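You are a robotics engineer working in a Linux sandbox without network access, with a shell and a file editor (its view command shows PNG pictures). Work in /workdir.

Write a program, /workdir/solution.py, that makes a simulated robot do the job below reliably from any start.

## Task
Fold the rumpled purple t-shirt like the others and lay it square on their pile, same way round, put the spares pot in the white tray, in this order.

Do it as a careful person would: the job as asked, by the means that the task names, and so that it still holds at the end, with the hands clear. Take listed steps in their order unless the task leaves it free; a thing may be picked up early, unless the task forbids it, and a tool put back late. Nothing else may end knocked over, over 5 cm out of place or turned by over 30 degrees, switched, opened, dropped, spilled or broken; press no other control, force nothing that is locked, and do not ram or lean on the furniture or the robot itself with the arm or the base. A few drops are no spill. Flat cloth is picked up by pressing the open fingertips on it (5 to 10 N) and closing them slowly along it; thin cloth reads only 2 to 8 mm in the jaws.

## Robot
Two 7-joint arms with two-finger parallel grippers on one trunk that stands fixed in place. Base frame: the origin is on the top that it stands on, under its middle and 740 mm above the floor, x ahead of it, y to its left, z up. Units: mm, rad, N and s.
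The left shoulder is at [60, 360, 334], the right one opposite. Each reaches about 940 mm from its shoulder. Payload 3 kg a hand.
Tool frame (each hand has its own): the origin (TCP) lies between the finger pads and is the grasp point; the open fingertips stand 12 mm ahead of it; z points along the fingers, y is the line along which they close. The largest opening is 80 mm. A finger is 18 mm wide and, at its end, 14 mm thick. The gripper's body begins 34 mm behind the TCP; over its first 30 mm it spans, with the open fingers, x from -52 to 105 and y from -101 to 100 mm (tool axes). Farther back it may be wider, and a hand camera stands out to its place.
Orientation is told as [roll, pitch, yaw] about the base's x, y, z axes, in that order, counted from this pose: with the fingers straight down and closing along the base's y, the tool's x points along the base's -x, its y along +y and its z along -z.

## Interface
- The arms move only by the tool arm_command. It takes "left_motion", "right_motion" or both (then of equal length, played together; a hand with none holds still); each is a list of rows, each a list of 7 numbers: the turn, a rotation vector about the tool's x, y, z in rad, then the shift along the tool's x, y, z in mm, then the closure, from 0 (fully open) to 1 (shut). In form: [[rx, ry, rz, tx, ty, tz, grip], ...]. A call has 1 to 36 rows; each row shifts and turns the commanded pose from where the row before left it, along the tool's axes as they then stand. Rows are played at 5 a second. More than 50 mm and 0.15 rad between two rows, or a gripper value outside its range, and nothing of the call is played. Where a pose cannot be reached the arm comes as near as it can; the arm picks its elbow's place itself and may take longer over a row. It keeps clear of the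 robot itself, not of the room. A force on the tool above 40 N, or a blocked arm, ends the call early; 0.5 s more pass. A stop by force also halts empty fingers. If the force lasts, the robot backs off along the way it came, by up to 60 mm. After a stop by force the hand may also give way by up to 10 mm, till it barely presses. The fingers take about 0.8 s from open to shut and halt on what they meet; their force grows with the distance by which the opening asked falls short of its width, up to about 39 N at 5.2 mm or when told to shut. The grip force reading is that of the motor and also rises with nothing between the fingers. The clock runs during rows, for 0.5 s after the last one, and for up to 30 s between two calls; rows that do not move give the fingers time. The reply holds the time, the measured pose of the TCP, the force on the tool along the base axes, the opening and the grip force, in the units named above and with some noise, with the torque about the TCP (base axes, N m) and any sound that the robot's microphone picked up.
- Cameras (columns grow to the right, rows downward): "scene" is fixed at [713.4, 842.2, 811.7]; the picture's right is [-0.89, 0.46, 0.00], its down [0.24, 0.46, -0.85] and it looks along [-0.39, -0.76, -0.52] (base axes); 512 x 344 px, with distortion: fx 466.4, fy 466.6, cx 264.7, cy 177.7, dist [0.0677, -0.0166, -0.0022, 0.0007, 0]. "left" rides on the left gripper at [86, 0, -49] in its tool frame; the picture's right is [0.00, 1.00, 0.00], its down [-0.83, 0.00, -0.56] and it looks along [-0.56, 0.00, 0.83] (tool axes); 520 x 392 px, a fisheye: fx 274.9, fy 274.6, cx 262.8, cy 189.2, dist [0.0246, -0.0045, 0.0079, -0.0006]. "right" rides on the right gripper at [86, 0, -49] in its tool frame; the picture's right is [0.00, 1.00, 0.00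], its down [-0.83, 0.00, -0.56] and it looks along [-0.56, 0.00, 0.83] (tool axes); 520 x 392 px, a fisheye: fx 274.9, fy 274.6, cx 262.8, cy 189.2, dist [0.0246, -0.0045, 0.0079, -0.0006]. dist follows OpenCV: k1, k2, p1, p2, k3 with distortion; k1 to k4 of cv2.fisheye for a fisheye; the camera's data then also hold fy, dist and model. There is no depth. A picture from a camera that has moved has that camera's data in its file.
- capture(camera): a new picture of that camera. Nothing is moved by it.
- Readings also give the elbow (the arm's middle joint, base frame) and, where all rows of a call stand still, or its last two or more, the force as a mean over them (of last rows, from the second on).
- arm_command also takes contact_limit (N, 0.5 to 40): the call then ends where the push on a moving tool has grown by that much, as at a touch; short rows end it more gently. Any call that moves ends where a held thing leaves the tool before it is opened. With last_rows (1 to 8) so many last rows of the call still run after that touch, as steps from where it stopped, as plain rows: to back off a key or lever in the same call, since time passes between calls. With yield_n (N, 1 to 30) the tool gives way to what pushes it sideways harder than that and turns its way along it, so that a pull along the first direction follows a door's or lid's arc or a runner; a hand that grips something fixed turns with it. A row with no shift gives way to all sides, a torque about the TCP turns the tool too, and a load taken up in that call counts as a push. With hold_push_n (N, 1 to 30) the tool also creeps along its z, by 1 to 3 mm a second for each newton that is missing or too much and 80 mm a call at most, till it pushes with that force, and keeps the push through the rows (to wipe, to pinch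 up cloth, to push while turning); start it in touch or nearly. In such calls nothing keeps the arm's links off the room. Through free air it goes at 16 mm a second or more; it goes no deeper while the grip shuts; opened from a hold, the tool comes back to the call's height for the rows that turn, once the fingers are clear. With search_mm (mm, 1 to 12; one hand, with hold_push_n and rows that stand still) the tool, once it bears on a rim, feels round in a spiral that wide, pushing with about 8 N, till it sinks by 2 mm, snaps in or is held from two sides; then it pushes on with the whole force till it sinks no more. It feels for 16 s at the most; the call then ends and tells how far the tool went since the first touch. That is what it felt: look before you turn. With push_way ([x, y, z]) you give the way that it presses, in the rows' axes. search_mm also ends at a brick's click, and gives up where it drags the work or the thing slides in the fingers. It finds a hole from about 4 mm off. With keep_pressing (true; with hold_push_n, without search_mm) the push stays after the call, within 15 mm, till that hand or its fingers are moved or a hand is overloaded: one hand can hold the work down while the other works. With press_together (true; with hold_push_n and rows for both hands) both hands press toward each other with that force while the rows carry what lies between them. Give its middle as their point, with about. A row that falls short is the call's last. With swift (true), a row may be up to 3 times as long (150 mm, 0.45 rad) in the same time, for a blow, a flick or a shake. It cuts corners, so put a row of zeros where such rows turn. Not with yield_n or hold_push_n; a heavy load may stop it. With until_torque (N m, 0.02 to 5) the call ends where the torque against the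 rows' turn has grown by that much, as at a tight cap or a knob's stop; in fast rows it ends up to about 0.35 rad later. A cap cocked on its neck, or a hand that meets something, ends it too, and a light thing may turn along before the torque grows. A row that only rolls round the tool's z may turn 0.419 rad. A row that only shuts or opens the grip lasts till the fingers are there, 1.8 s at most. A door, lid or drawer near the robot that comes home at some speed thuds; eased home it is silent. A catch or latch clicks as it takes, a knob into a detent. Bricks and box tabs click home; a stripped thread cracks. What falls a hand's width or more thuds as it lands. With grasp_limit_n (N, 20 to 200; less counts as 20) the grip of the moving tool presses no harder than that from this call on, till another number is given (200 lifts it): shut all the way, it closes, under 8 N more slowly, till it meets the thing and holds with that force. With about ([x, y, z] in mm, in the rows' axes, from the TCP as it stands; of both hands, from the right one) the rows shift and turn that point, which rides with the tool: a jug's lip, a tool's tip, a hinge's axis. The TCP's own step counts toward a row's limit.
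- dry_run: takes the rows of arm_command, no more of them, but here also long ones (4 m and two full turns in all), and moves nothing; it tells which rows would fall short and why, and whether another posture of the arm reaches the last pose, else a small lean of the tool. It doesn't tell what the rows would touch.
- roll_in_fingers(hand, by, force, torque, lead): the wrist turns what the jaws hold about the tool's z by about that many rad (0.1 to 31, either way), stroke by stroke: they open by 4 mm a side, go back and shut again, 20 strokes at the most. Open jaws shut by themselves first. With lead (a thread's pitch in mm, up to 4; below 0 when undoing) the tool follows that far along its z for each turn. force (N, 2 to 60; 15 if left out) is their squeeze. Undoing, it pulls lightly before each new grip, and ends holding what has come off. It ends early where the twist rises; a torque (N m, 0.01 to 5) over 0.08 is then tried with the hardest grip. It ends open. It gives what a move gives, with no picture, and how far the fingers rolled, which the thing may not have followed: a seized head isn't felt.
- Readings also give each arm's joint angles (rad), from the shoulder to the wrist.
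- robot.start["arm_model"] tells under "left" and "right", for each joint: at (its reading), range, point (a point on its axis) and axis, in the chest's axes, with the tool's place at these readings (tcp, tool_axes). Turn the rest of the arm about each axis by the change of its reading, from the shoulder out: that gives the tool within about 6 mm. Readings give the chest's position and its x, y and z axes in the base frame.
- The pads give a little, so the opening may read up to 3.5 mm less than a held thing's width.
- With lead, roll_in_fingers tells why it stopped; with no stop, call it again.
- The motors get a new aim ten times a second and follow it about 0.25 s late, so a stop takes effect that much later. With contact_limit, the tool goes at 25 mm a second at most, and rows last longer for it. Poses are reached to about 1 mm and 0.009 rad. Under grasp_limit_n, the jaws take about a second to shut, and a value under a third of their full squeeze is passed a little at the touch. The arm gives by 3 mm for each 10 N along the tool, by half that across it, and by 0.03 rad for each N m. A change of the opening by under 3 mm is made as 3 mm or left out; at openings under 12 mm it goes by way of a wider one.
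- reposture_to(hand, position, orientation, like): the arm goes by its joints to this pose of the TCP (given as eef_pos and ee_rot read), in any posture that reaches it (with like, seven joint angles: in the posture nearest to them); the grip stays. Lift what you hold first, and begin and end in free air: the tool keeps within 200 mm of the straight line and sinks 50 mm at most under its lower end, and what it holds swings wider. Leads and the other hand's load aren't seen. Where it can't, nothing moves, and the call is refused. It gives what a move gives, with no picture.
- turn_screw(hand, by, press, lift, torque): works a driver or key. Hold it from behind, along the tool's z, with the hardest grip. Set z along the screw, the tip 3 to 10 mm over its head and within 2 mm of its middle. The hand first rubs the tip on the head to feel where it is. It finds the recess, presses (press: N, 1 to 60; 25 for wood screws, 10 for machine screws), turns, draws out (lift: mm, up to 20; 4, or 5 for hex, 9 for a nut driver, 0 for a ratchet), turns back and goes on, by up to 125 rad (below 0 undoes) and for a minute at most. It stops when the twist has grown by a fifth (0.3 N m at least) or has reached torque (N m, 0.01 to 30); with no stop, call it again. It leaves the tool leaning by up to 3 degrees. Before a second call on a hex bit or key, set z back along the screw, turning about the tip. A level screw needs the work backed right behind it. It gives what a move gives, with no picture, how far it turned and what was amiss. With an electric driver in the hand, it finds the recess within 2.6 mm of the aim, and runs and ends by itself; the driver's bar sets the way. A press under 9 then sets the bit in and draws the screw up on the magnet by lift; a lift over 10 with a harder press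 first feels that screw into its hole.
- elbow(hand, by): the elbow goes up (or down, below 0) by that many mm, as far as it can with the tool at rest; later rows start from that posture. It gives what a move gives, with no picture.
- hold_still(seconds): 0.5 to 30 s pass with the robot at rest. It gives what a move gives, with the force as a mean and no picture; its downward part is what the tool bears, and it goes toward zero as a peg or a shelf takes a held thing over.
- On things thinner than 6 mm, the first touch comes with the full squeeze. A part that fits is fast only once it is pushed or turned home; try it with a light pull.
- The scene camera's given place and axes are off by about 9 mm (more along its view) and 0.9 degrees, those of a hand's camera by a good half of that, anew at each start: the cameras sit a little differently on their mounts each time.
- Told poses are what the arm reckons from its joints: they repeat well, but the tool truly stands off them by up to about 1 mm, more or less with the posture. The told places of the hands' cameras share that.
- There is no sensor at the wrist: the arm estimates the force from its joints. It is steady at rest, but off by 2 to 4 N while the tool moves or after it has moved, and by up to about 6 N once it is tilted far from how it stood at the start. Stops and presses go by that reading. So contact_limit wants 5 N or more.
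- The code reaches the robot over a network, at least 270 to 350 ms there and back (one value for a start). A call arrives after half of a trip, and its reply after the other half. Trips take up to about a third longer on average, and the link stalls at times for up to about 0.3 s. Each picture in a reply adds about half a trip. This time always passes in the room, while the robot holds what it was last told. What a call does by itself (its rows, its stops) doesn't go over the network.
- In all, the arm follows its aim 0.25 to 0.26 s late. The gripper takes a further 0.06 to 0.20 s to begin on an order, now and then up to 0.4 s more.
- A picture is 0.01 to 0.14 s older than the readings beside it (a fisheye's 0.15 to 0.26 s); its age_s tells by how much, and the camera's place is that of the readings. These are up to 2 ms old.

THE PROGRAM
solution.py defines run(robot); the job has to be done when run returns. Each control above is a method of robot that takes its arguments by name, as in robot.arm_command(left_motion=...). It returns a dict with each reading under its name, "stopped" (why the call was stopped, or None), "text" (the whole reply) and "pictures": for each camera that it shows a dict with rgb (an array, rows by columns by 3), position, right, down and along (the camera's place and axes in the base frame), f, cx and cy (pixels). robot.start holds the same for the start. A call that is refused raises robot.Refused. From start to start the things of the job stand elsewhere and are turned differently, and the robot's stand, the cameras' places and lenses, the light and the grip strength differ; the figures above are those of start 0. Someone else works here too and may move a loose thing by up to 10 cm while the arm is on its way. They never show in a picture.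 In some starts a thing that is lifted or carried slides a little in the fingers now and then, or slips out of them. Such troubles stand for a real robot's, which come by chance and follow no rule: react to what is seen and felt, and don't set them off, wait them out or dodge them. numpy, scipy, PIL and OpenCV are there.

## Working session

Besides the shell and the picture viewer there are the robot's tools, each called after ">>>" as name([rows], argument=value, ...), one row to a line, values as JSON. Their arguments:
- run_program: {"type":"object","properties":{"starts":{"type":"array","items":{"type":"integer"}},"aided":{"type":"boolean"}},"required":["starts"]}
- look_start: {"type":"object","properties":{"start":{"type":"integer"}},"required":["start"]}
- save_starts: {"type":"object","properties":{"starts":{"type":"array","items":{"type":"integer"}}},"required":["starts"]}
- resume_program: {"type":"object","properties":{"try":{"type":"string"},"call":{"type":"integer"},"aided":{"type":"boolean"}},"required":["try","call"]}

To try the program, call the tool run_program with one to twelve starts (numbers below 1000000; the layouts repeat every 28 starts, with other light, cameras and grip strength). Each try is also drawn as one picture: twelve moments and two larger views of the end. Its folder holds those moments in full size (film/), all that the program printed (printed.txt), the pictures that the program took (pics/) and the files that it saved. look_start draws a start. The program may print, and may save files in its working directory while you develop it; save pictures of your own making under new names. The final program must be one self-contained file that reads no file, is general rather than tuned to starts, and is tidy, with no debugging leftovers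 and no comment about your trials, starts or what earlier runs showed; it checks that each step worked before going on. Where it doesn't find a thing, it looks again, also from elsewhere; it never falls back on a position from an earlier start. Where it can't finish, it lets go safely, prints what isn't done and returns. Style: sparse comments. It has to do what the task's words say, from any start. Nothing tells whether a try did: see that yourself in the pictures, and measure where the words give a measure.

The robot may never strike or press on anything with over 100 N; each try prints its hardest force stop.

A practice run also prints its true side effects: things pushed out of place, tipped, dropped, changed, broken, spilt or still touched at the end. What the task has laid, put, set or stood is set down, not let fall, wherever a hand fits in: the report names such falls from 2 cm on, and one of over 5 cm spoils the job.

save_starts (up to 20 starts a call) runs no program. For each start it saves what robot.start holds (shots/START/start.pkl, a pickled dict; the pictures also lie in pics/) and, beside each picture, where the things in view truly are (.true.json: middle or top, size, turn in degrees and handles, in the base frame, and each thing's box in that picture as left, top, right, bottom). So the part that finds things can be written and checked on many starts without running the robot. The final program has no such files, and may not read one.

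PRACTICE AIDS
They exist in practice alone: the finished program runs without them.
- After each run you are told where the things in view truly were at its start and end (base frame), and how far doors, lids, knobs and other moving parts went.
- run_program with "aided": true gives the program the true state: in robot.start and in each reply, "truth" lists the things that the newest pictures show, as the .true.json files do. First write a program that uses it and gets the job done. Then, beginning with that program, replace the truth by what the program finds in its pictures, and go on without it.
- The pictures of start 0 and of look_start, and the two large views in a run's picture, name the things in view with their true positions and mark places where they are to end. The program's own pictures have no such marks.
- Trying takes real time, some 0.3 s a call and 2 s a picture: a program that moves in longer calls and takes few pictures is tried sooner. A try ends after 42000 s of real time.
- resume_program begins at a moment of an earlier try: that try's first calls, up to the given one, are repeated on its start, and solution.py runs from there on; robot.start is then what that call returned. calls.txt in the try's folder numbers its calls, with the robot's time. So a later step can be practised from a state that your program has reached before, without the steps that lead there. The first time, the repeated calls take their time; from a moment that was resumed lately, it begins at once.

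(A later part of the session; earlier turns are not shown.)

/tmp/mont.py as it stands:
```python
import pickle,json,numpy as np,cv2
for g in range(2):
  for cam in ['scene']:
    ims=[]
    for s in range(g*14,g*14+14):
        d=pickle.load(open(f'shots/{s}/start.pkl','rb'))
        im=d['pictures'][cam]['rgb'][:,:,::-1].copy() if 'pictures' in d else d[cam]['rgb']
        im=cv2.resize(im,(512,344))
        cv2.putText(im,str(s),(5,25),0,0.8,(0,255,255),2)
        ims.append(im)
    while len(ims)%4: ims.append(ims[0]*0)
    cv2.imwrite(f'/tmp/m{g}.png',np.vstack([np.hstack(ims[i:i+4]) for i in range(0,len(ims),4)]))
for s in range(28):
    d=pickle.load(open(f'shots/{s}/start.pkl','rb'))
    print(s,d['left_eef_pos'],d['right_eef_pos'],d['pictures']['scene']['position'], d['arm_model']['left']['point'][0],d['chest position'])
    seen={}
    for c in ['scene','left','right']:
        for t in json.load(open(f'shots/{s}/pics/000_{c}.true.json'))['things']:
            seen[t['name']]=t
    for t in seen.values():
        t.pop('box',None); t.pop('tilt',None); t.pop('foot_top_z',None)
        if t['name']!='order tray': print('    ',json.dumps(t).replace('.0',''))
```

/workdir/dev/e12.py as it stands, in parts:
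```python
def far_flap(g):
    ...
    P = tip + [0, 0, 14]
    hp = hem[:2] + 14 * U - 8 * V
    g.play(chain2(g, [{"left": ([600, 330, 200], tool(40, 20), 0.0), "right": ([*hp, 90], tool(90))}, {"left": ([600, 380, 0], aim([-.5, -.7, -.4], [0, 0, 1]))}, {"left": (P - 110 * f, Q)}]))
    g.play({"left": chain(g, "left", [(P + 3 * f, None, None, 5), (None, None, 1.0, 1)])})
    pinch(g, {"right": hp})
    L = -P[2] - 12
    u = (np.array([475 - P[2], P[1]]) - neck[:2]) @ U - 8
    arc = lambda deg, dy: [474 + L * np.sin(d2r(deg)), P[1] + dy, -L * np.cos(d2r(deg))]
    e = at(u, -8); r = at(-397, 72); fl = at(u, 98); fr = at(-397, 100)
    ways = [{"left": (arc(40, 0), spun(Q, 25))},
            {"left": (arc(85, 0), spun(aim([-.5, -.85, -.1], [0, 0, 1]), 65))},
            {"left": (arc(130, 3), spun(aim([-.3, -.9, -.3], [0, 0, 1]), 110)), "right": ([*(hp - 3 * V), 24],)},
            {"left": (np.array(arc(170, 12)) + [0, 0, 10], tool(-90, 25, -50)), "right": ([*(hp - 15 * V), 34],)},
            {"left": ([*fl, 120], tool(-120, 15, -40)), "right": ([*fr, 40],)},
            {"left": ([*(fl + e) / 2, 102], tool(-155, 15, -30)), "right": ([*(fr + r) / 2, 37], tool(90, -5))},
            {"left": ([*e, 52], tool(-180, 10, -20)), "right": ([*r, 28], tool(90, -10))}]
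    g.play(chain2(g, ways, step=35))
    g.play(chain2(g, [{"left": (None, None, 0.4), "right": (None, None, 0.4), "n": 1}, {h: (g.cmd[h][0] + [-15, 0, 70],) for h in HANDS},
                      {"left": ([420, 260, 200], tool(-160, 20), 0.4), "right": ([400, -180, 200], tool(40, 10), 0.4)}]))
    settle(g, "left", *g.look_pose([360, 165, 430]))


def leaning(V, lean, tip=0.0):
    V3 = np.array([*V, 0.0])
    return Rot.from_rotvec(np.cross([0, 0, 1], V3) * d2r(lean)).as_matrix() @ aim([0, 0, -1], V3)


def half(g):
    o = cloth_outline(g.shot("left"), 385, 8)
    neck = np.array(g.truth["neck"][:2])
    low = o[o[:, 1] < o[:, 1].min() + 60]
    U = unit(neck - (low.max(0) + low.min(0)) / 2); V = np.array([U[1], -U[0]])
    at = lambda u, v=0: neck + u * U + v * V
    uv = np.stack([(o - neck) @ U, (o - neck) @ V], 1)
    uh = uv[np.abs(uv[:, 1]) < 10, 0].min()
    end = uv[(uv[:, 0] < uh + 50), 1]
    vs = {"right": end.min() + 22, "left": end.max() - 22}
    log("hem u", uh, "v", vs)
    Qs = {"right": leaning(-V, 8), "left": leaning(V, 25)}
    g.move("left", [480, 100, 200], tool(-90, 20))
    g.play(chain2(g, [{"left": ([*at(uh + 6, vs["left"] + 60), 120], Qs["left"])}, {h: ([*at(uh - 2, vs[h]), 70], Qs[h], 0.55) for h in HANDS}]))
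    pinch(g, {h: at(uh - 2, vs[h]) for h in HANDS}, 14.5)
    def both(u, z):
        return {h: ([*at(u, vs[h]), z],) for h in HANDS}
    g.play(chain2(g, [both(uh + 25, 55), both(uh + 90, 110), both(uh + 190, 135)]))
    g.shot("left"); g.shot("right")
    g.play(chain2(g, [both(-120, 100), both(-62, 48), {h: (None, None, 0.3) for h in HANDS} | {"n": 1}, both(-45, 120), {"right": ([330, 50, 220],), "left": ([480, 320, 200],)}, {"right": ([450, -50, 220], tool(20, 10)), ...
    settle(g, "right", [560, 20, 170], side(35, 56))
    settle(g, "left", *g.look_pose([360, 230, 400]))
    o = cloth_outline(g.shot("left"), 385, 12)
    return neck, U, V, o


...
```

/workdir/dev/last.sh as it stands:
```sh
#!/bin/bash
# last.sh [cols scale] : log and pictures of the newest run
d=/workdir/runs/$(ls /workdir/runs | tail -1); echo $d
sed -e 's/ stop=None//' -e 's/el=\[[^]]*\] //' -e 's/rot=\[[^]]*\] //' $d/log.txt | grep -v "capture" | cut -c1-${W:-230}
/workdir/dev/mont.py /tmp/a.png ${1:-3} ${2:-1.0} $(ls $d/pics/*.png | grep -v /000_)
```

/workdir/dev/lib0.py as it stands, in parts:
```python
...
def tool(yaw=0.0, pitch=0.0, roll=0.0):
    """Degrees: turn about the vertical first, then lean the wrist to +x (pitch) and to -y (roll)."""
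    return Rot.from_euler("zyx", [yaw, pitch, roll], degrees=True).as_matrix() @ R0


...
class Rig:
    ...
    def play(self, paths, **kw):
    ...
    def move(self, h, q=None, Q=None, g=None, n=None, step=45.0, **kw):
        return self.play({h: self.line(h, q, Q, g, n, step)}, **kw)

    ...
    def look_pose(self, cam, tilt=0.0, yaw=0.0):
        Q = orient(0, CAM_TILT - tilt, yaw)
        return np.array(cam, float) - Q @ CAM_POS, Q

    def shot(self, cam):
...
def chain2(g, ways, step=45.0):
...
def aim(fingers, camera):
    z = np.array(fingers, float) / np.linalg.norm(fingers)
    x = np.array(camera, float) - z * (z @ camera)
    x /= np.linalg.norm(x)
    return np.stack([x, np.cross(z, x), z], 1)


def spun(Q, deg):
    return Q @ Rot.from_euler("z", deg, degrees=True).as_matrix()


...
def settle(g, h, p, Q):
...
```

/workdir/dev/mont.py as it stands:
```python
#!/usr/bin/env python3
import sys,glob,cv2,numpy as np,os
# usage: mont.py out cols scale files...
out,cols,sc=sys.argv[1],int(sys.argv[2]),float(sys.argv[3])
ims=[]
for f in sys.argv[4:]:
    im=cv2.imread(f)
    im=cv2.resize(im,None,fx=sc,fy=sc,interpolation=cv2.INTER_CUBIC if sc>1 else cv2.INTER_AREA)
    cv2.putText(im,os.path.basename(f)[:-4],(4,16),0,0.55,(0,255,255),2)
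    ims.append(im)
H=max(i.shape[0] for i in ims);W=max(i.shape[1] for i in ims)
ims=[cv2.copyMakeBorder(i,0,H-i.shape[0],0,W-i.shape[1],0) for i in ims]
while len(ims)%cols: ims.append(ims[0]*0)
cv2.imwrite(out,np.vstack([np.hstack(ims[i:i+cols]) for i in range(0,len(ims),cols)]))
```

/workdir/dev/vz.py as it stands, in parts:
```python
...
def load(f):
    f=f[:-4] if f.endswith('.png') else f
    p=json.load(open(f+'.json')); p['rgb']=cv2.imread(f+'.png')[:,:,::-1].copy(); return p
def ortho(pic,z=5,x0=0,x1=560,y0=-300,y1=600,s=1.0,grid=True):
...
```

View /tmp/a.png

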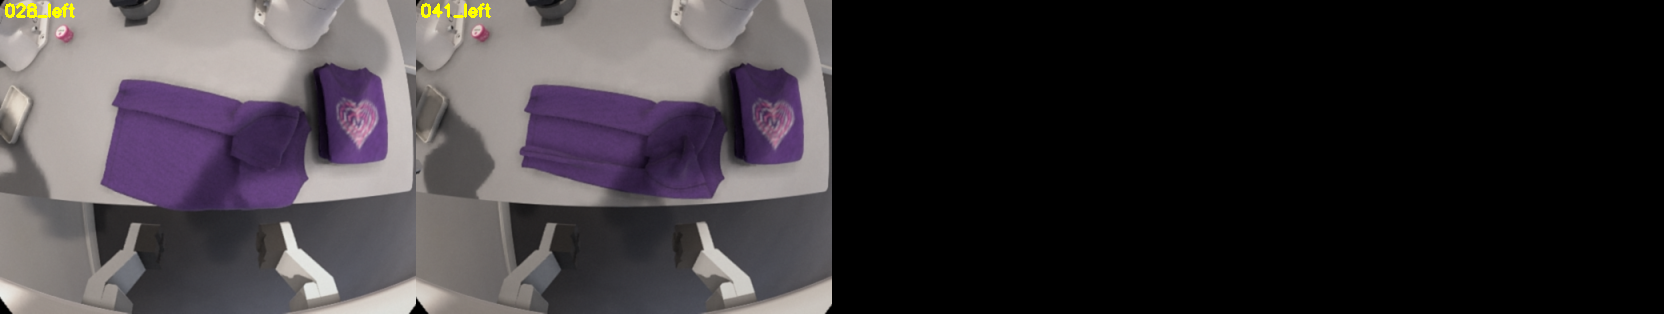

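```bash
cd /workdir; python3 - <<'EOF'
import sys; sys.path.insert(0,'dev')
from vz import *
a=ortho(load('runs/017_start3/pics/041_left'),12,230,480,150,400,2.4,False)
b=ortho(load('runs/016_start3/pics/039_left'),12,230,480,150,400,2.4,False)
im=np.hstack([a,b]).astype(float)
cv2.imwrite('/tmp/a.png',np.clip(im*2.0,0,255).astype(np.uint8))
EOF
sed -n 8,11p runs/017_start3/log.txt | cut -c1-220
```

```text
  right n=36 t=87.4 real=88.0 pos=[377.3, -43.6, 36.2] rot=[-0.091, -0.002, 1.566] F=[0.8, -1.1, 0.0] w=2.7 q=[0.7, 0.4, 0.1, 2.6, -0.5, 0.2, -0.3] el=[211.0, -239.0, 597.0] off=2.8 stop=None
  left n=4 t=89.0 real=18.2 pos=[341.3, 278.3, 51.3] rot=[0.356, -0.159, 3.08] F=[1.3, -1.1, 0.8] w=2.7 q=[-0.9, 0.2, 1.1, 2.9, 0.6, 0.3, -3.6] el=[183.0, 403.0, 634.0] off=1.6 stop=None
  right n=4 t=89.0 real=18.2 pos=[363.0, -41.1, 26.8] rot=[-0.174, 0.005, 1.565] F=[0.3, 0.5, 1.3] w=2.7 q=[0.9, 0.4, -0.2, 2.6, -0.7, 0.1, -0.1] el=[191.0, -209.0, 592.0] off=2.5 stop=None
  left n=11 t=93.0 real=16.6 pos=[421.2, 259.7, 199.7] rot=[-0.124, -0.323, -2.777] F=[1.4, -1.8, -0.5] w=47.9 q=[-2.1, 0.2, 2.4, 2.5, -0.0, 1.1, -2.5] el=[112.0, 384.0, 656.0] off=1.3 stop=None
```

View /tmp/a.png

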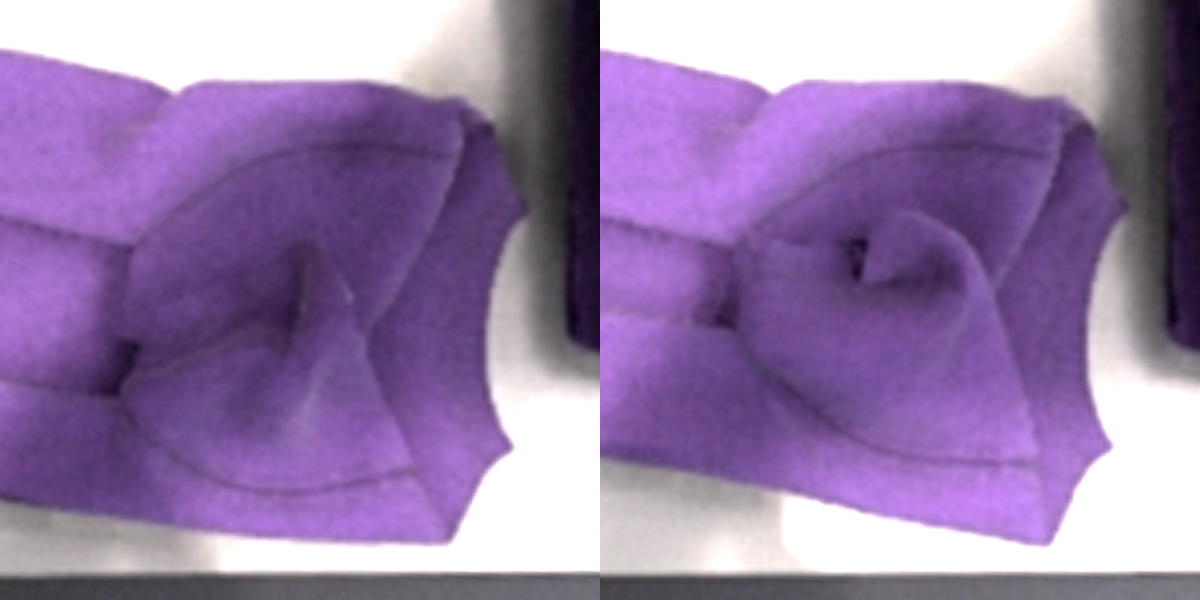

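```bash
cd /workdir/dev; python3 - <<'EOF'
s=open('e12.py').read()
a=s.index('            {"left": (np.array(arc(170'); b=s.index('    settle(g, "left", *g.look_pose([360, 165')
s=s[:a]+'''            {"left": (np.array(arc(170, 14)) + [0, 0, 10], spun(F, 155)), "right": ([*(hp - 15 * V), 34],)},
            {"left": ([*fl, 122], spun(F, 180)), "right": ([*fr, 40],)},
            {"left": ([*(fl + e) / 2, 112], spun(F, 198)), "right": ([*(fr + r) / 2, 37], tool(90, -5))},
            {"left": ([*e, 82], spun(F, 215)), "right": ([*r, 28], tool(90, -10))}]
    g.play(chain2(g, ways, step=35))
    g.shot("left")
    g.play(chain2(g, [{"left": (None, None, 0.5), "right": (None, None, 0.4), "n": 1}, {"left": (g.cmd["left"][0] - 50 * F[:, 2],), "right": (g.cmd["right"][0] + [-15, 0, 70],)},
                      {"left": ([440, 300, 220], spun(F, 170), 0.4), "right": ([400, -180, 200], tool(40, 10), 0.4)}]))
'''+s[b:]
s=s.replace("e = at(u, -8); r = at(-397, 72)","F = aim([-.31, -.85, -.42], [0, 0, 1]); u += 7\n    e = at(u, -2); r = at(-397, 66)")
s=s.replace('leaning(V, 25)','leaning(V, 32)')
s=s.replace('''{"left": ([*at(uh + 6, vs["left"] + 60), 120], Qs["left"])}''','''{"left": ([*at(uh + 6, vs["left"] + 130), 120], Qs["left"]), "right": ([*at(uh - 2, vs["right"]), 90], Qs["right"])}''')
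s=s.replace('''    g.move("left", [480, 100, 200], tool(-90, 20))''','''    g.move("left", [500, 130, 200], tool(-90, 20))''')
open('e12.py','w').write(s)
EOF
cat lib0.py cam.py vis.py e12.py > ../solution.py
```

```text
(no output)
```

>>> resume_program(try="013_start3", call=18, aided=true)

```text
start 3: the program ran to its end; ended at 155 s after 30 calls; force stops 0; side effects: none; picture: runs/018_start3/film.png
truly, at the start (base frame, mm): purple t-shirt middle [279.0, 13.0, 22.0], its own corners (two of the hem, then the upper outer ends) [[334.0, 13.0, 3.0], [273.0, 9.0, 2.0], [275.0, 83.0, 1.0], [270.0, -110.0, 2.0]], the middle of its top edge [222.0, 0.0, 2.0], 22% lying open; spares pot middle [64.0, -194.0, 17.0], turned -101.0 degrees; order tray top [256.0, -355.0, 4.0], turned 148.0 degrees; white tray middle [256.0, -355.0, 11.0], turned 148.0 degrees
truly, at the end (base frame, mm): purple t-shirt middle [282.0, 487.0, 59.0], its own corners (two of the hem, then the upper outer ends) [[206.0, 431.0, 51.0], [229.0, 508.0, 45.0], [241.0, 447.0, 68.0], [220.0, 517.0, 45.0]], the middle of its top edge [160.0, 479.0, 42.0], 27% lying open; spares pot middle [64.0, -194.0, 17.0], turned -101.0 degrees; order tray top [256.0, -355.0, 4.0], turned 148.0 degrees; folded purple t-shirt middle [277.0, 485.0, 31.0], turned 91.0 degrees; folded purple t-shirt middle [267.0, 481.0, 10.0], turned 89.0 degrees
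```

```bash
cd /workdir; W=170 dev/last.sh 4 0.8 | tail -n +8 | cut -c1-150
```

```text
  right n=34 t=87.0 real=72.1 pos=[357.2, -39.3, 27.0] F=[0.3, -1.1, -0.3] w=2.7 q=[1.0, 0.4, -0.2, 2.6, -0.7, 0.1, -0.1] off=2.4
       [[357.0, -53.0, 26.0], [276.0, -45.0, 18.0], [388.0, 292.0, 13.0], [342.0, 286.0, 92.0]] neck [364.0, 363.0, 2.0] open 0.5 top 92.0
  left n=11 t=91.0 real=16.6 pos=[440.6, 299.4, 219.5] F=[2.1, -0.2, -1.2] w=46.4 q=[-0.9, 0.1, 0.7, 2.4, 0.8, 1.5, -2.4] off=1.0
  right n=11 t=91.0 real=16.6 pos=[400.9, -179.6, 199.9] F=[-0.7, -0.6, -1.3] w=48.3 q=[0.6, -0.2, -0.1, 2.6, 0.1, 0.8, -0.3] off=1.0
  settle left t=95.8 real=3.0 pos=[403.5, 164.7, 341.5] q=[0.7, -0.1, -0.3, 2.2, 0.2, 1.7, 0.4]
       [[332.0, -45.0, 17.0], [275.0, -45.0, 18.0], [389.0, 292.0, 11.0], [319.0, 294.0, 23.0]] neck [364.0, 363.0, 2.0] open 0.51 top 33.0
hem u -403.7589452681197 v {'right': np.float64(-66.20149674081293), 'left': np.float64(58.96964691815673)}
  left n=13 t=99.9 real=2.3 pos=[499.9, 129.8, 200.2] F=[1.0, 0.3, 0.0] w=46.4 q=[0.7, 0.2, -0.3, 2.1, 0.2, 1.1, -1.3] off=0.3
  left n=18 t=104.9 real=3.1 pos=[369.3, -46.9, 69.9] F=[0.8, 0.1, -0.9] w=35.3 q=[0.7, 0.6, 0.1, 2.0, 0.3, 1.1, -2.7] off=0.2
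  right n=18 t=104.9 real=3.1 pos=[247.1, -30.2, 68.8] F=[-2.5, -1.6, -1.1] w=35.3 q=[0.7, 0.2, 0.2, 2.7, -0.8, 0.2, 1.9] off=2.4
  left n=8 t=108.9 real=30.3 pos=[371.0, -47.8, 18.7] F=[-0.8, 2.1, 12.2] w=2.7 q=[0.7, 0.7, 0.1, 2.0, 0.3, 1.0, -2.7] off=4.7
  right n=8 t=108.9 real=30.3 pos=[247.6, -28.4, 16.7] F=[-0.7, 0.8, 10.6] w=3.4 q=[1.2, 0.4, -0.2, 2.7, -0.9, 0.1, 2.0] off=4.0
  left n=7 t=111.1 real=18.0 pos=[394.1, 143.9, 134.6] F=[0.1, -0.4, -0.5] w=2.7 q=[0.5, 0.2, -0.0, 2.4, 0.2, 1.1, -2.9] off=0.7
  right n=7 t=111.1 real=18.0 pos=[272.3, 160.6, 133.2] F=[-0.6, -1.7, -1.7] w=3.4 q=[1.1, 0.3, 0.1, 2.2, -0.3, 0.6, 1.6] off=2.8
       [[357.0, 152.0, 133.0], [299.0, 151.0, 144.0], [387.0, 285.0, 12.0], [317.0, 286.0, 22.0]] neck [361.0, 357.0, 2.0] open 0.34 top 144.0
       [[357.0, 152.0, 133.0], [299.0, 151.0, 144.0], [387.0, 285.0, 12.0], [317.0, 286.0, 22.0]] neck [361.0, 357.0, 2.0] open 0.34 top 144.0
  left n=22 t=117.8 real=30.9 pos=[480.7, 319.2, 200.3] F=[0.6, -1.2, -1.1] w=55.9 q=[0.3, 0.0, -0.2, 2.4, 0.0, 1.1, -2.4] off=1.1
  right n=22 t=117.8 real=30.9 pos=[451.4, -49.9, 219.6] F=[0.4, -0.8, -1.0] w=55.9 q=[0.7, 0.1, -0.1, 2.3, 0.1, 0.9, 0.2] off=1.5
  settle right t=122.0 real=2.9 pos=[559.9, 19.7, 169.3] q=[-0.2, 0.7, 0.7, 1.8, 0.6, 1.1, -2.2]
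  settle left t=126.6 real=2.9 pos=[403.6, 229.8, 310.9] q=[0.5, -0.2, -0.3, 2.3, 0.1, 1.6, 0.3]
       [[379.0, 319.0, 21.0], [327.0, 336.0, 19.0], [387.0, 287.0, 11.0], [316.0, 295.0, 14.0]] neck [363.0, 360.0, 2.0] open 0.29 top 49.0
fold u -227.26442570139426 vm 2.0812516111726396 width 182.34187621477685
  left n=6 t=129.2 real=1.5 pos=[338.3, 151.6, 80.1] F=[-0.3, -1.8, -0.1] w=63.8 q=[0.7, 0.1, -0.0, 2.9, -0.0, 0.2, 0.5] off=0.4
  left n=9 t=137.4 real=87.5 pos=[338.5, 150.6, 16.7] F=[-0.2, -1.2, 9.9] w=7.2 q=[0.7, 0.3, -0.0, 2.8, 0.0, -0.0, 0.5] off=2.8
  left n=9 t=140.0 real=31.2 pos=[390.5, 251.5, 309.6] F=[0.7, -0.5, -1.3] w=6.8 q=[0.5, -0.4, -0.2, 2.5, 0.0, 1.4, 0.2] off=1.3
       [[405.0, 264.0, 128.0], [351.0, 305.0, 155.0], [397.0, 248.0, 172.0], [336.0, 281.0, 164.0]] neck [373.0, 285.0, 98.0] open 0.1 top 330.0
  left n=18 t=145.1 real=46.2 pos=[174.3, 490.2, 274.1] F=[1.9, -1.3, -1.3] w=6.5 q=[0.3, -0.5, -0.7, 2.7, -0.5, 2.0, -1.6] off=1.2
       [[159.0, 443.0, 92.0], [181.0, 500.0, 108.0], [132.0, 461.0, 144.0], [162.0, 520.0, 114.0]] neck [152.0, 468.0, 68.0] open 0.11 top 283.0
  left n=10 t=148.6 real=35.4 pos=[371.7, 485.6, 66.6] F=[0.0, 1.3, -0.2] w=6.5 q=[0.4, 0.5, -0.6, 2.3, 0.1, 1.2, -1.9] off=1.6
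       [[208.0, 434.0, 54.0], [230.0, 507.0, 46.0], [241.0, 449.0, 69.0], [222.0, 517.0, 45.0]] neck [161.0, 479.0, 46.0] open 0.25 top 83.0
  left n=17 t=153.7 real=32.5 pos=[393.5, 485.5, 311.3] F=[0.5, -0.1, 0.8] w=36.5 q=[0.5, -0.3, -0.8, 2.3, -0.3, 1.6, -0.1] off=0.6
       [[206.0, 431.0, 51.0], [229.0, 508.0, 45.0], [241.0, 447.0, 68.0], [220.0, 517.0, 45.0]] neck [160.0, 479.0, 42.0] open 0.27 top 85.0
       [[206.0, 431.0, 51.0], [229.0, 508.0, 45.0], [241.0, 447.0, 68.0], [220.0, 517.0, 45.0]] neck [160.0, 479.0, 42.0] open 0.27 top 85.0
```

View /tmp/a.png

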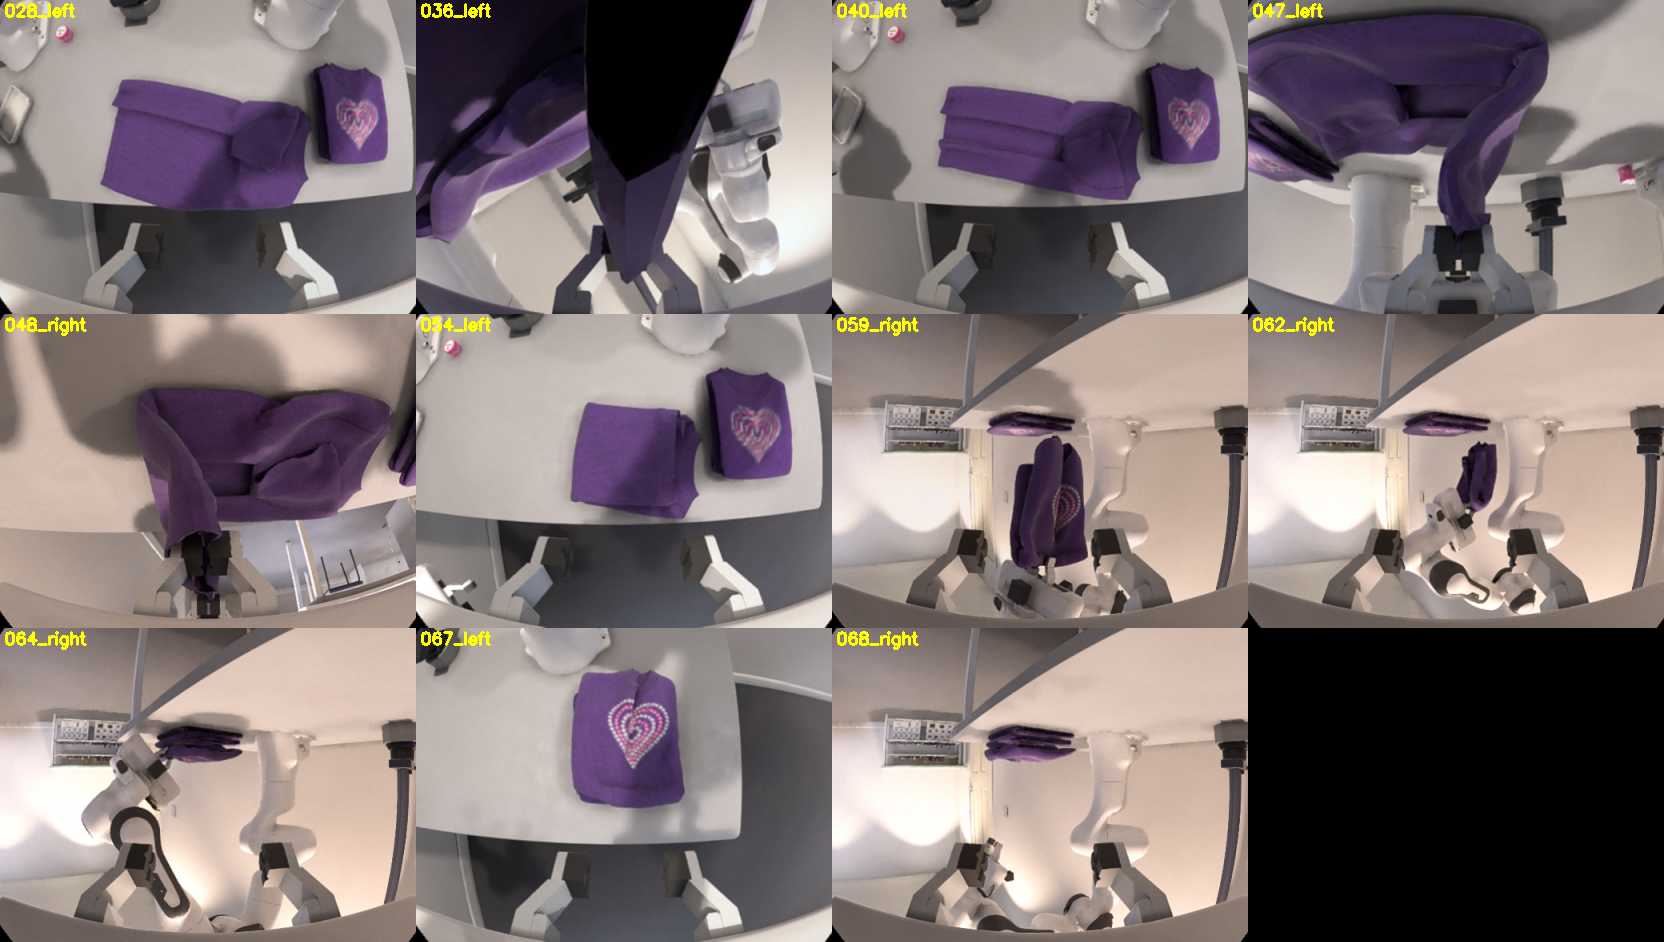

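```bash
cd /workdir; ls; ls dev runs; cat dev/lib0.py dev/cam.py dev/vis.py
```

```text
dev
pics
runs
shots
solution.py
start0
dev:
cam.py
e1.py
e10.py
e11.py
e12.py
e2.py
e3.py
e4.py
e5.py
e6.py
e7.py
e8.py
e9.py
fake.py
fk.py
hangview.py
kin.py
last.sh
lib0.py
mont.py
vis.py
vz.py

runs:
002_start1
004_start0
005_start0
006_start10
006_start14
006_start2
006_start21
006_start23
006_start24
006_start27
006_start4
007_start0
007_start10
007_start2
007_start4
008_start0
009_start0
010_start3
011_start3
012_start3
013_start0
013_start3
013_start5
013_start6
013_start8
013_start9
014_start3
015_start3
016_start3
017_start3
018_start3
import time
import numpy as np
import cv2
from scipy.spatial.transform import Rotation as Rot

R0 = np.diag([-1.0, 1.0, -1.0])
CAM_POS = np.array([86.0, 0.0, -49.0])
CAM_TILT = np.arctan2(0.56, 0.83)
HANDS = ("left", "right")


def orient(roll=0.0, pitch=0.0, yaw=0.0):
    return Rot.from_euler("xyz", [roll, pitch, yaw]).as_matrix() @ R0


def tool(yaw=0.0, pitch=0.0, roll=0.0):
    """Degrees: turn about the vertical first, then lean the wrist to +x (pitch) and to -y (roll)."""
    return Rot.from_euler("zyx", [yaw, pitch, roll], degrees=True).as_matrix() @ R0


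def euler(R):
    return Rot.from_matrix(R @ R0).as_euler("xyz")


class Rig:
    def __init__(self, robot):
        self.robot = robot
        self.last = robot.start
        self.grip = {h: 0.0 if self.last[h + "_width"] > 40 else 1.0 for h in HANDS}
        self.cmd = {h: self.pose(h) for h in HANDS}

    def pose(self, h):
        return np.array(self.last[h + "_eef_pos"], float), orient(*self.last[h + "_ee_rot"])

    def rows(self, h, path):
        p, R = self.cmd[h]
        out = []
        for i, (q, Q, g) in enumerate(path):
            if np.linalg.norm(q - p) < 0.3 and i < len(path) - 1:
                q = q + Q[:, 0] * (0.3 if i % 2 else -0.3)
            out.append([*map(float, Rot.from_matrix(R.T @ Q).as_rotvec()), *map(float, R.T @ (q - p)), float(g)])
            p, R = q, Q
        return out

    def line(self, h, q=None, Q=None, g=None, n=None, step=45.0, turn=0.13):
        p, R = self.cmd[h]
        q = p if q is None else np.array(q, float)
        Q = R if Q is None else Q
        g = self.grip[h] if g is None else g
        w = Rot.from_matrix(R.T @ Q).as_rotvec()
        need = max(1, int(np.ceil(max(np.linalg.norm(q - p) / step, np.linalg.norm(w) / turn))))
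        n = max(n or 0, need)
        return [(p + (q - p) * i / n, R @ Rot.from_rotvec(w * i / n).as_matrix(), self.grip[h] + (g - self.grip[h]) * i / n) for i in range(1, n + 1)]

    def play(self, paths, **kw):
        n = max(len(p) for p in paths.values())
        paths = {h: p + [p[-1]] * (n - len(p)) for h, p in paths.items()}
        for i in range(0, n, 36):
            part = {h: p[i:i + 36] for h, p in paths.items()}
            t = time.time()
            self.last = r = self.robot.arm_command(**{h + "_motion": self.rows(h, p) for h, p in part.items()}, **kw)
            for h, p in part.items():
                self.cmd[h] = p[-1][:2]
                self.grip[h] = p[-1][2]
                off = np.linalg.norm(self.pose(h)[0] - p[-1][0])
                log(f"  {h} n={len(p)} t={r['clock']} real={time.time()-t:.1f} pos={r[h+'_eef_pos']} rot={r[h+'_ee_rot']} F={r[h+'_force']} w={r[h+'_width']} q={np.round(r[h+'_joint angles'],1).tolist()} el={np.round(r[h+'_elbow']).tolist()} off={off:.1f} stop={r['stopped']}")
                if r["stopped"] or off > 5:
                    log("   TEXT", [l for l in r["text"].split("\n") if "joints allow" not in l and not l.startswith(("left_", "right_", "chest", "clock"))])
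                    self.cmd[h] = self.pose(h)
                    if (r["stopped"] and "contact_limit" not in kw) or "out of reach" in r["text"]:
                        raise RuntimeError("stopped")
            if r["stopped"]:
                break
        return r

    def move(self, h, q=None, Q=None, g=None, n=None, step=45.0, **kw):
        return self.play({h: self.line(h, q, Q, g, n, step)}, **kw)

    def move2(self, goals, n=None, step=45.0, **kw):
        n = max(len(self.line(h, *a, n=n, step=step)) for h, a in goals.items())
        return self.play({h: self.line(h, *a, n=n, step=step) for h, a in goals.items()}, **kw)

    def look_pose(self, cam, tilt=0.0, yaw=0.0):
        Q = orient(0, CAM_TILT - tilt, yaw)
        return np.array(cam, float) - Q @ CAM_POS, Q

    def shot(self, cam):
        t = time.time()
        r = self.robot.capture(camera=cam)
        log(f"  capture {cam} real={time.time()-t:.1f}")
        for x in r.get("truth", []):
            if x["name"] == "purple t-shirt":
                self.truth = x
                log("      ", x["own_corners"], "neck", x["neck"], "open", x["lies_open"], "top", x["top_z"])
        return r["pictures"][cam]


def log(*a):
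    with open("log.txt", "a") as f:
        print(*a, file=f)


d2r = np.radians


def chain(g, h, way):
    """way: list of (pos, rot, grip, n); returns the path without playing it."""
    keep = g.cmd[h], g.grip[h]
    out = []
    for w in way:
        out += g.line(h, *w)
        g.cmd[h], g.grip[h] = out[-1][:2], out[-1][2]
    g.cmd[h], g.grip[h] = keep
    return out


def chain2(g, ways, step=45.0):
    keep = dict(g.cmd), dict(g.grip)
    out = {h: [] for h in HANDS}
    for w in ways:
        a = {h: (tuple(w.get(h, ())) + (None,) * 3)[:3] for h in HANDS}
        n = max(len(g.line(h, *a[h], n=w.get("n"), step=step)) for h in HANDS)
        for h in HANDS:
            out[h] += g.line(h, *a[h], n=n, step=step)
            g.cmd[h], g.grip[h] = out[h][-1][:2], out[h][-1][2]
    g.cmd, g.grip = keep
    return out


def aim(fingers, camera):
    z = np.array(fingers, float) / np.linalg.norm(fingers)
    x = np.array(camera, float) - z * (z @ camera)
    x /= np.linalg.norm(x)
    return np.stack([x, np.cross(z, x), z], 1)


def spun(Q, deg):
    return Q @ Rot.from_euler("z", deg, degrees=True).as_matrix()


def run(robot):
    try:
        main(robot)
    except Exception:
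        import traceback
        log(traceback.format_exc()[-500:])


def pinch(g, goals, z=12.3):
    ways = [{h: ([*p, 40],) for h, p in goals.items()}, {**{h: ([*p, 21],) for h, p in goals.items()}, "n": 2}, {**{h: ([*p, z],) for h, p in goals.items()}, "n": 3}, {**{h: (None, None, 1.0) for h in goals}, "n": 2}]
    paths = chain2(g, ways)
    g.play({h: paths[h] for h in goals})


def settle(g, h, p, Q):
    s = 1 if h == "left" else -1
    w = np.asarray(p) - 210 * Q[:, 2]
    q1 = -s * np.arctan2(w[1] - 360 * s, w[0] - 60)
    yaw = np.arctan2(-Q[0, 1], Q[1, 1])
    if s * yaw > 1.8:
        yaw -= s * 2 * np.pi
    t = time.time()
    g.last = r = g.robot.reposture_to(hand=h, position=[float(v) for v in p], orientation=[float(v) for v in euler(Q)], like=[float(q1), 0.0, 0.0, 2.1, 0.0, 1.3, float(q1 + s * yaw)])
    g.cmd[h] = np.array(p, float), Q
    log(f"  settle {h} t={r['clock']} real={time.time()-t:.1f} pos={r[h+'_eef_pos']} q={np.round(r[h+'_joint angles'],1).tolist()}")


def side(az, lean):
    return Rot.from_euler("z", az, degrees=True).as_matrix() @ tool(90, 0, lean)


def project(pic, P):
    P = np.asarray(P, float)
    d = P - np.asarray(pic["position"])
    x, y, z = d @ np.asarray(pic["right"]), d @ np.asarray(pic["down"]), d @ np.asarray(pic["along"])
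    k = np.asarray(pic["dist"], float)
    if pic["model"] == "fisheye":
        r = np.hypot(x, y) + 1e-9
        t = np.arctan2(r, z)
        s = t * (1 + k[0] * t**2 + k[1] * t**4 + k[2] * t**6 + k[3] * t**8) / r
        a, b = x * s, y * s
    else:
        x, y = x / np.maximum(z, 1e-6), y / np.maximum(z, 1e-6)
        r2 = np.minimum(x * x + y * y, 2.0)
        s = 1 + k[0] * r2 + k[1] * r2**2 + k[4] * r2**3
        a = x * s + 2 * k[2] * x * y + k[3] * (r2 + 2 * x * x)
        b = y * s + k[2] * (r2 + 2 * y * y) + 2 * k[3] * x * y
    return np.stack([a * pic["f"] + pic["cx"], b * pic["fy"] + pic["cy"]], -1)


def rays(pic, uv):
    uv = np.asarray(uv, float)
    a, b = (uv[..., 0] - pic["cx"]) / pic["f"], (uv[..., 1] - pic["cy"]) / pic["fy"]
    k = np.asarray(pic["dist"], float)
    if pic["model"] == "fisheye":
        r = np.hypot(a, b) + 1e-9
        t = r.copy()
        for _ in range(8):
            t = r / (1 + k[0] * t**2 + k[1] * t**4 + k[2] * t**6 + k[3] * t**8)
        v = np.stack([a / r * np.sin(t), b / r * np.sin(t), np.cos(t)], -1)
    else:
        x, y = a, b
        for _ in range(8):
            r2 = x * x + y * y
            s = 1 + k[0] * r2 + k[1] * r2**2 + k[4] * r2**3
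            x, y = (a - 2 * k[2] * x * y - k[3] * (r2 + 2 * x * x)) / s, (b - k[2] * (r2 + 2 * y * y) - 2 * k[3] * x * y) / s
        v = np.stack([x, y, np.ones_like(x)], -1)
        v /= np.linalg.norm(v, axis=-1, keepdims=True)
    return v @ np.array([pic["right"], pic["down"], pic["along"]], float)


def on_plane(pic, uv, z):
    d = rays(pic, uv)
    o = np.asarray(pic["position"], float)
    return o + d * ((z - o[2]) / d[..., 2])[..., None]


GRID_X, GRID_Y = np.arange(-60.0, 640.0), np.arange(-860.0, 740.0)


def tints(pic):
    """Blue and red against green (log ratios), with the light's colour taken out."""
    im = cv2.GaussianBlur(np.asarray(pic["rgb"], np.float32), (0, 0), 0.7) + 4
    r, g, b = np.moveaxis(np.log(im), 2, 0)
    u, v = b - g, r - g
    pale = (im.mean(2) > 80) & (im.max(2) < 250) & (np.abs(u) < 0.25) & (np.abs(v) < 0.3)
    if pale.sum() > 500:
        u, v = u - np.median(u[pale]), v - np.median(v[pale])
    return u, v


def purple(pic):
    u, v = tints(pic)
    return np.minimum(u, 1.8 * v)


def from_above(pic, image, z):
    X, Y = np.meshgrid(GRID_X, GRID_Y, indexing="ij")
    uv = project(pic, np.stack([X, Y, np.full_like(X, z)], -1)).astype(np.float32)
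    return cv2.remap(image, uv[..., 0], uv[..., 1], cv2.INTER_LINEAR)


def outline(mask):
    """Outline of the largest patch of a mask on the table grid, as x, y."""
    cs = cv2.findContours(mask.astype(np.uint8), cv2.RETR_EXTERNAL, cv2.CHAIN_APPROX_NONE)[0]
    c = max(cs, key=cv2.contourArea)[:, 0]
    return np.stack([GRID_X[c[:, 1]], GRID_Y[c[:, 0]]], 1)


def cloth_outline(pic, y_max, z=4.0):
    return outline((from_above(pic, purple(pic), z) > 0.24) & (GRID_Y < y_max))


def farthest(pts, d):
    return pts[np.argmax(pts @ np.asarray(d, float))]


def unit(v):
    return np.asarray(v, float) / np.linalg.norm(v)
```

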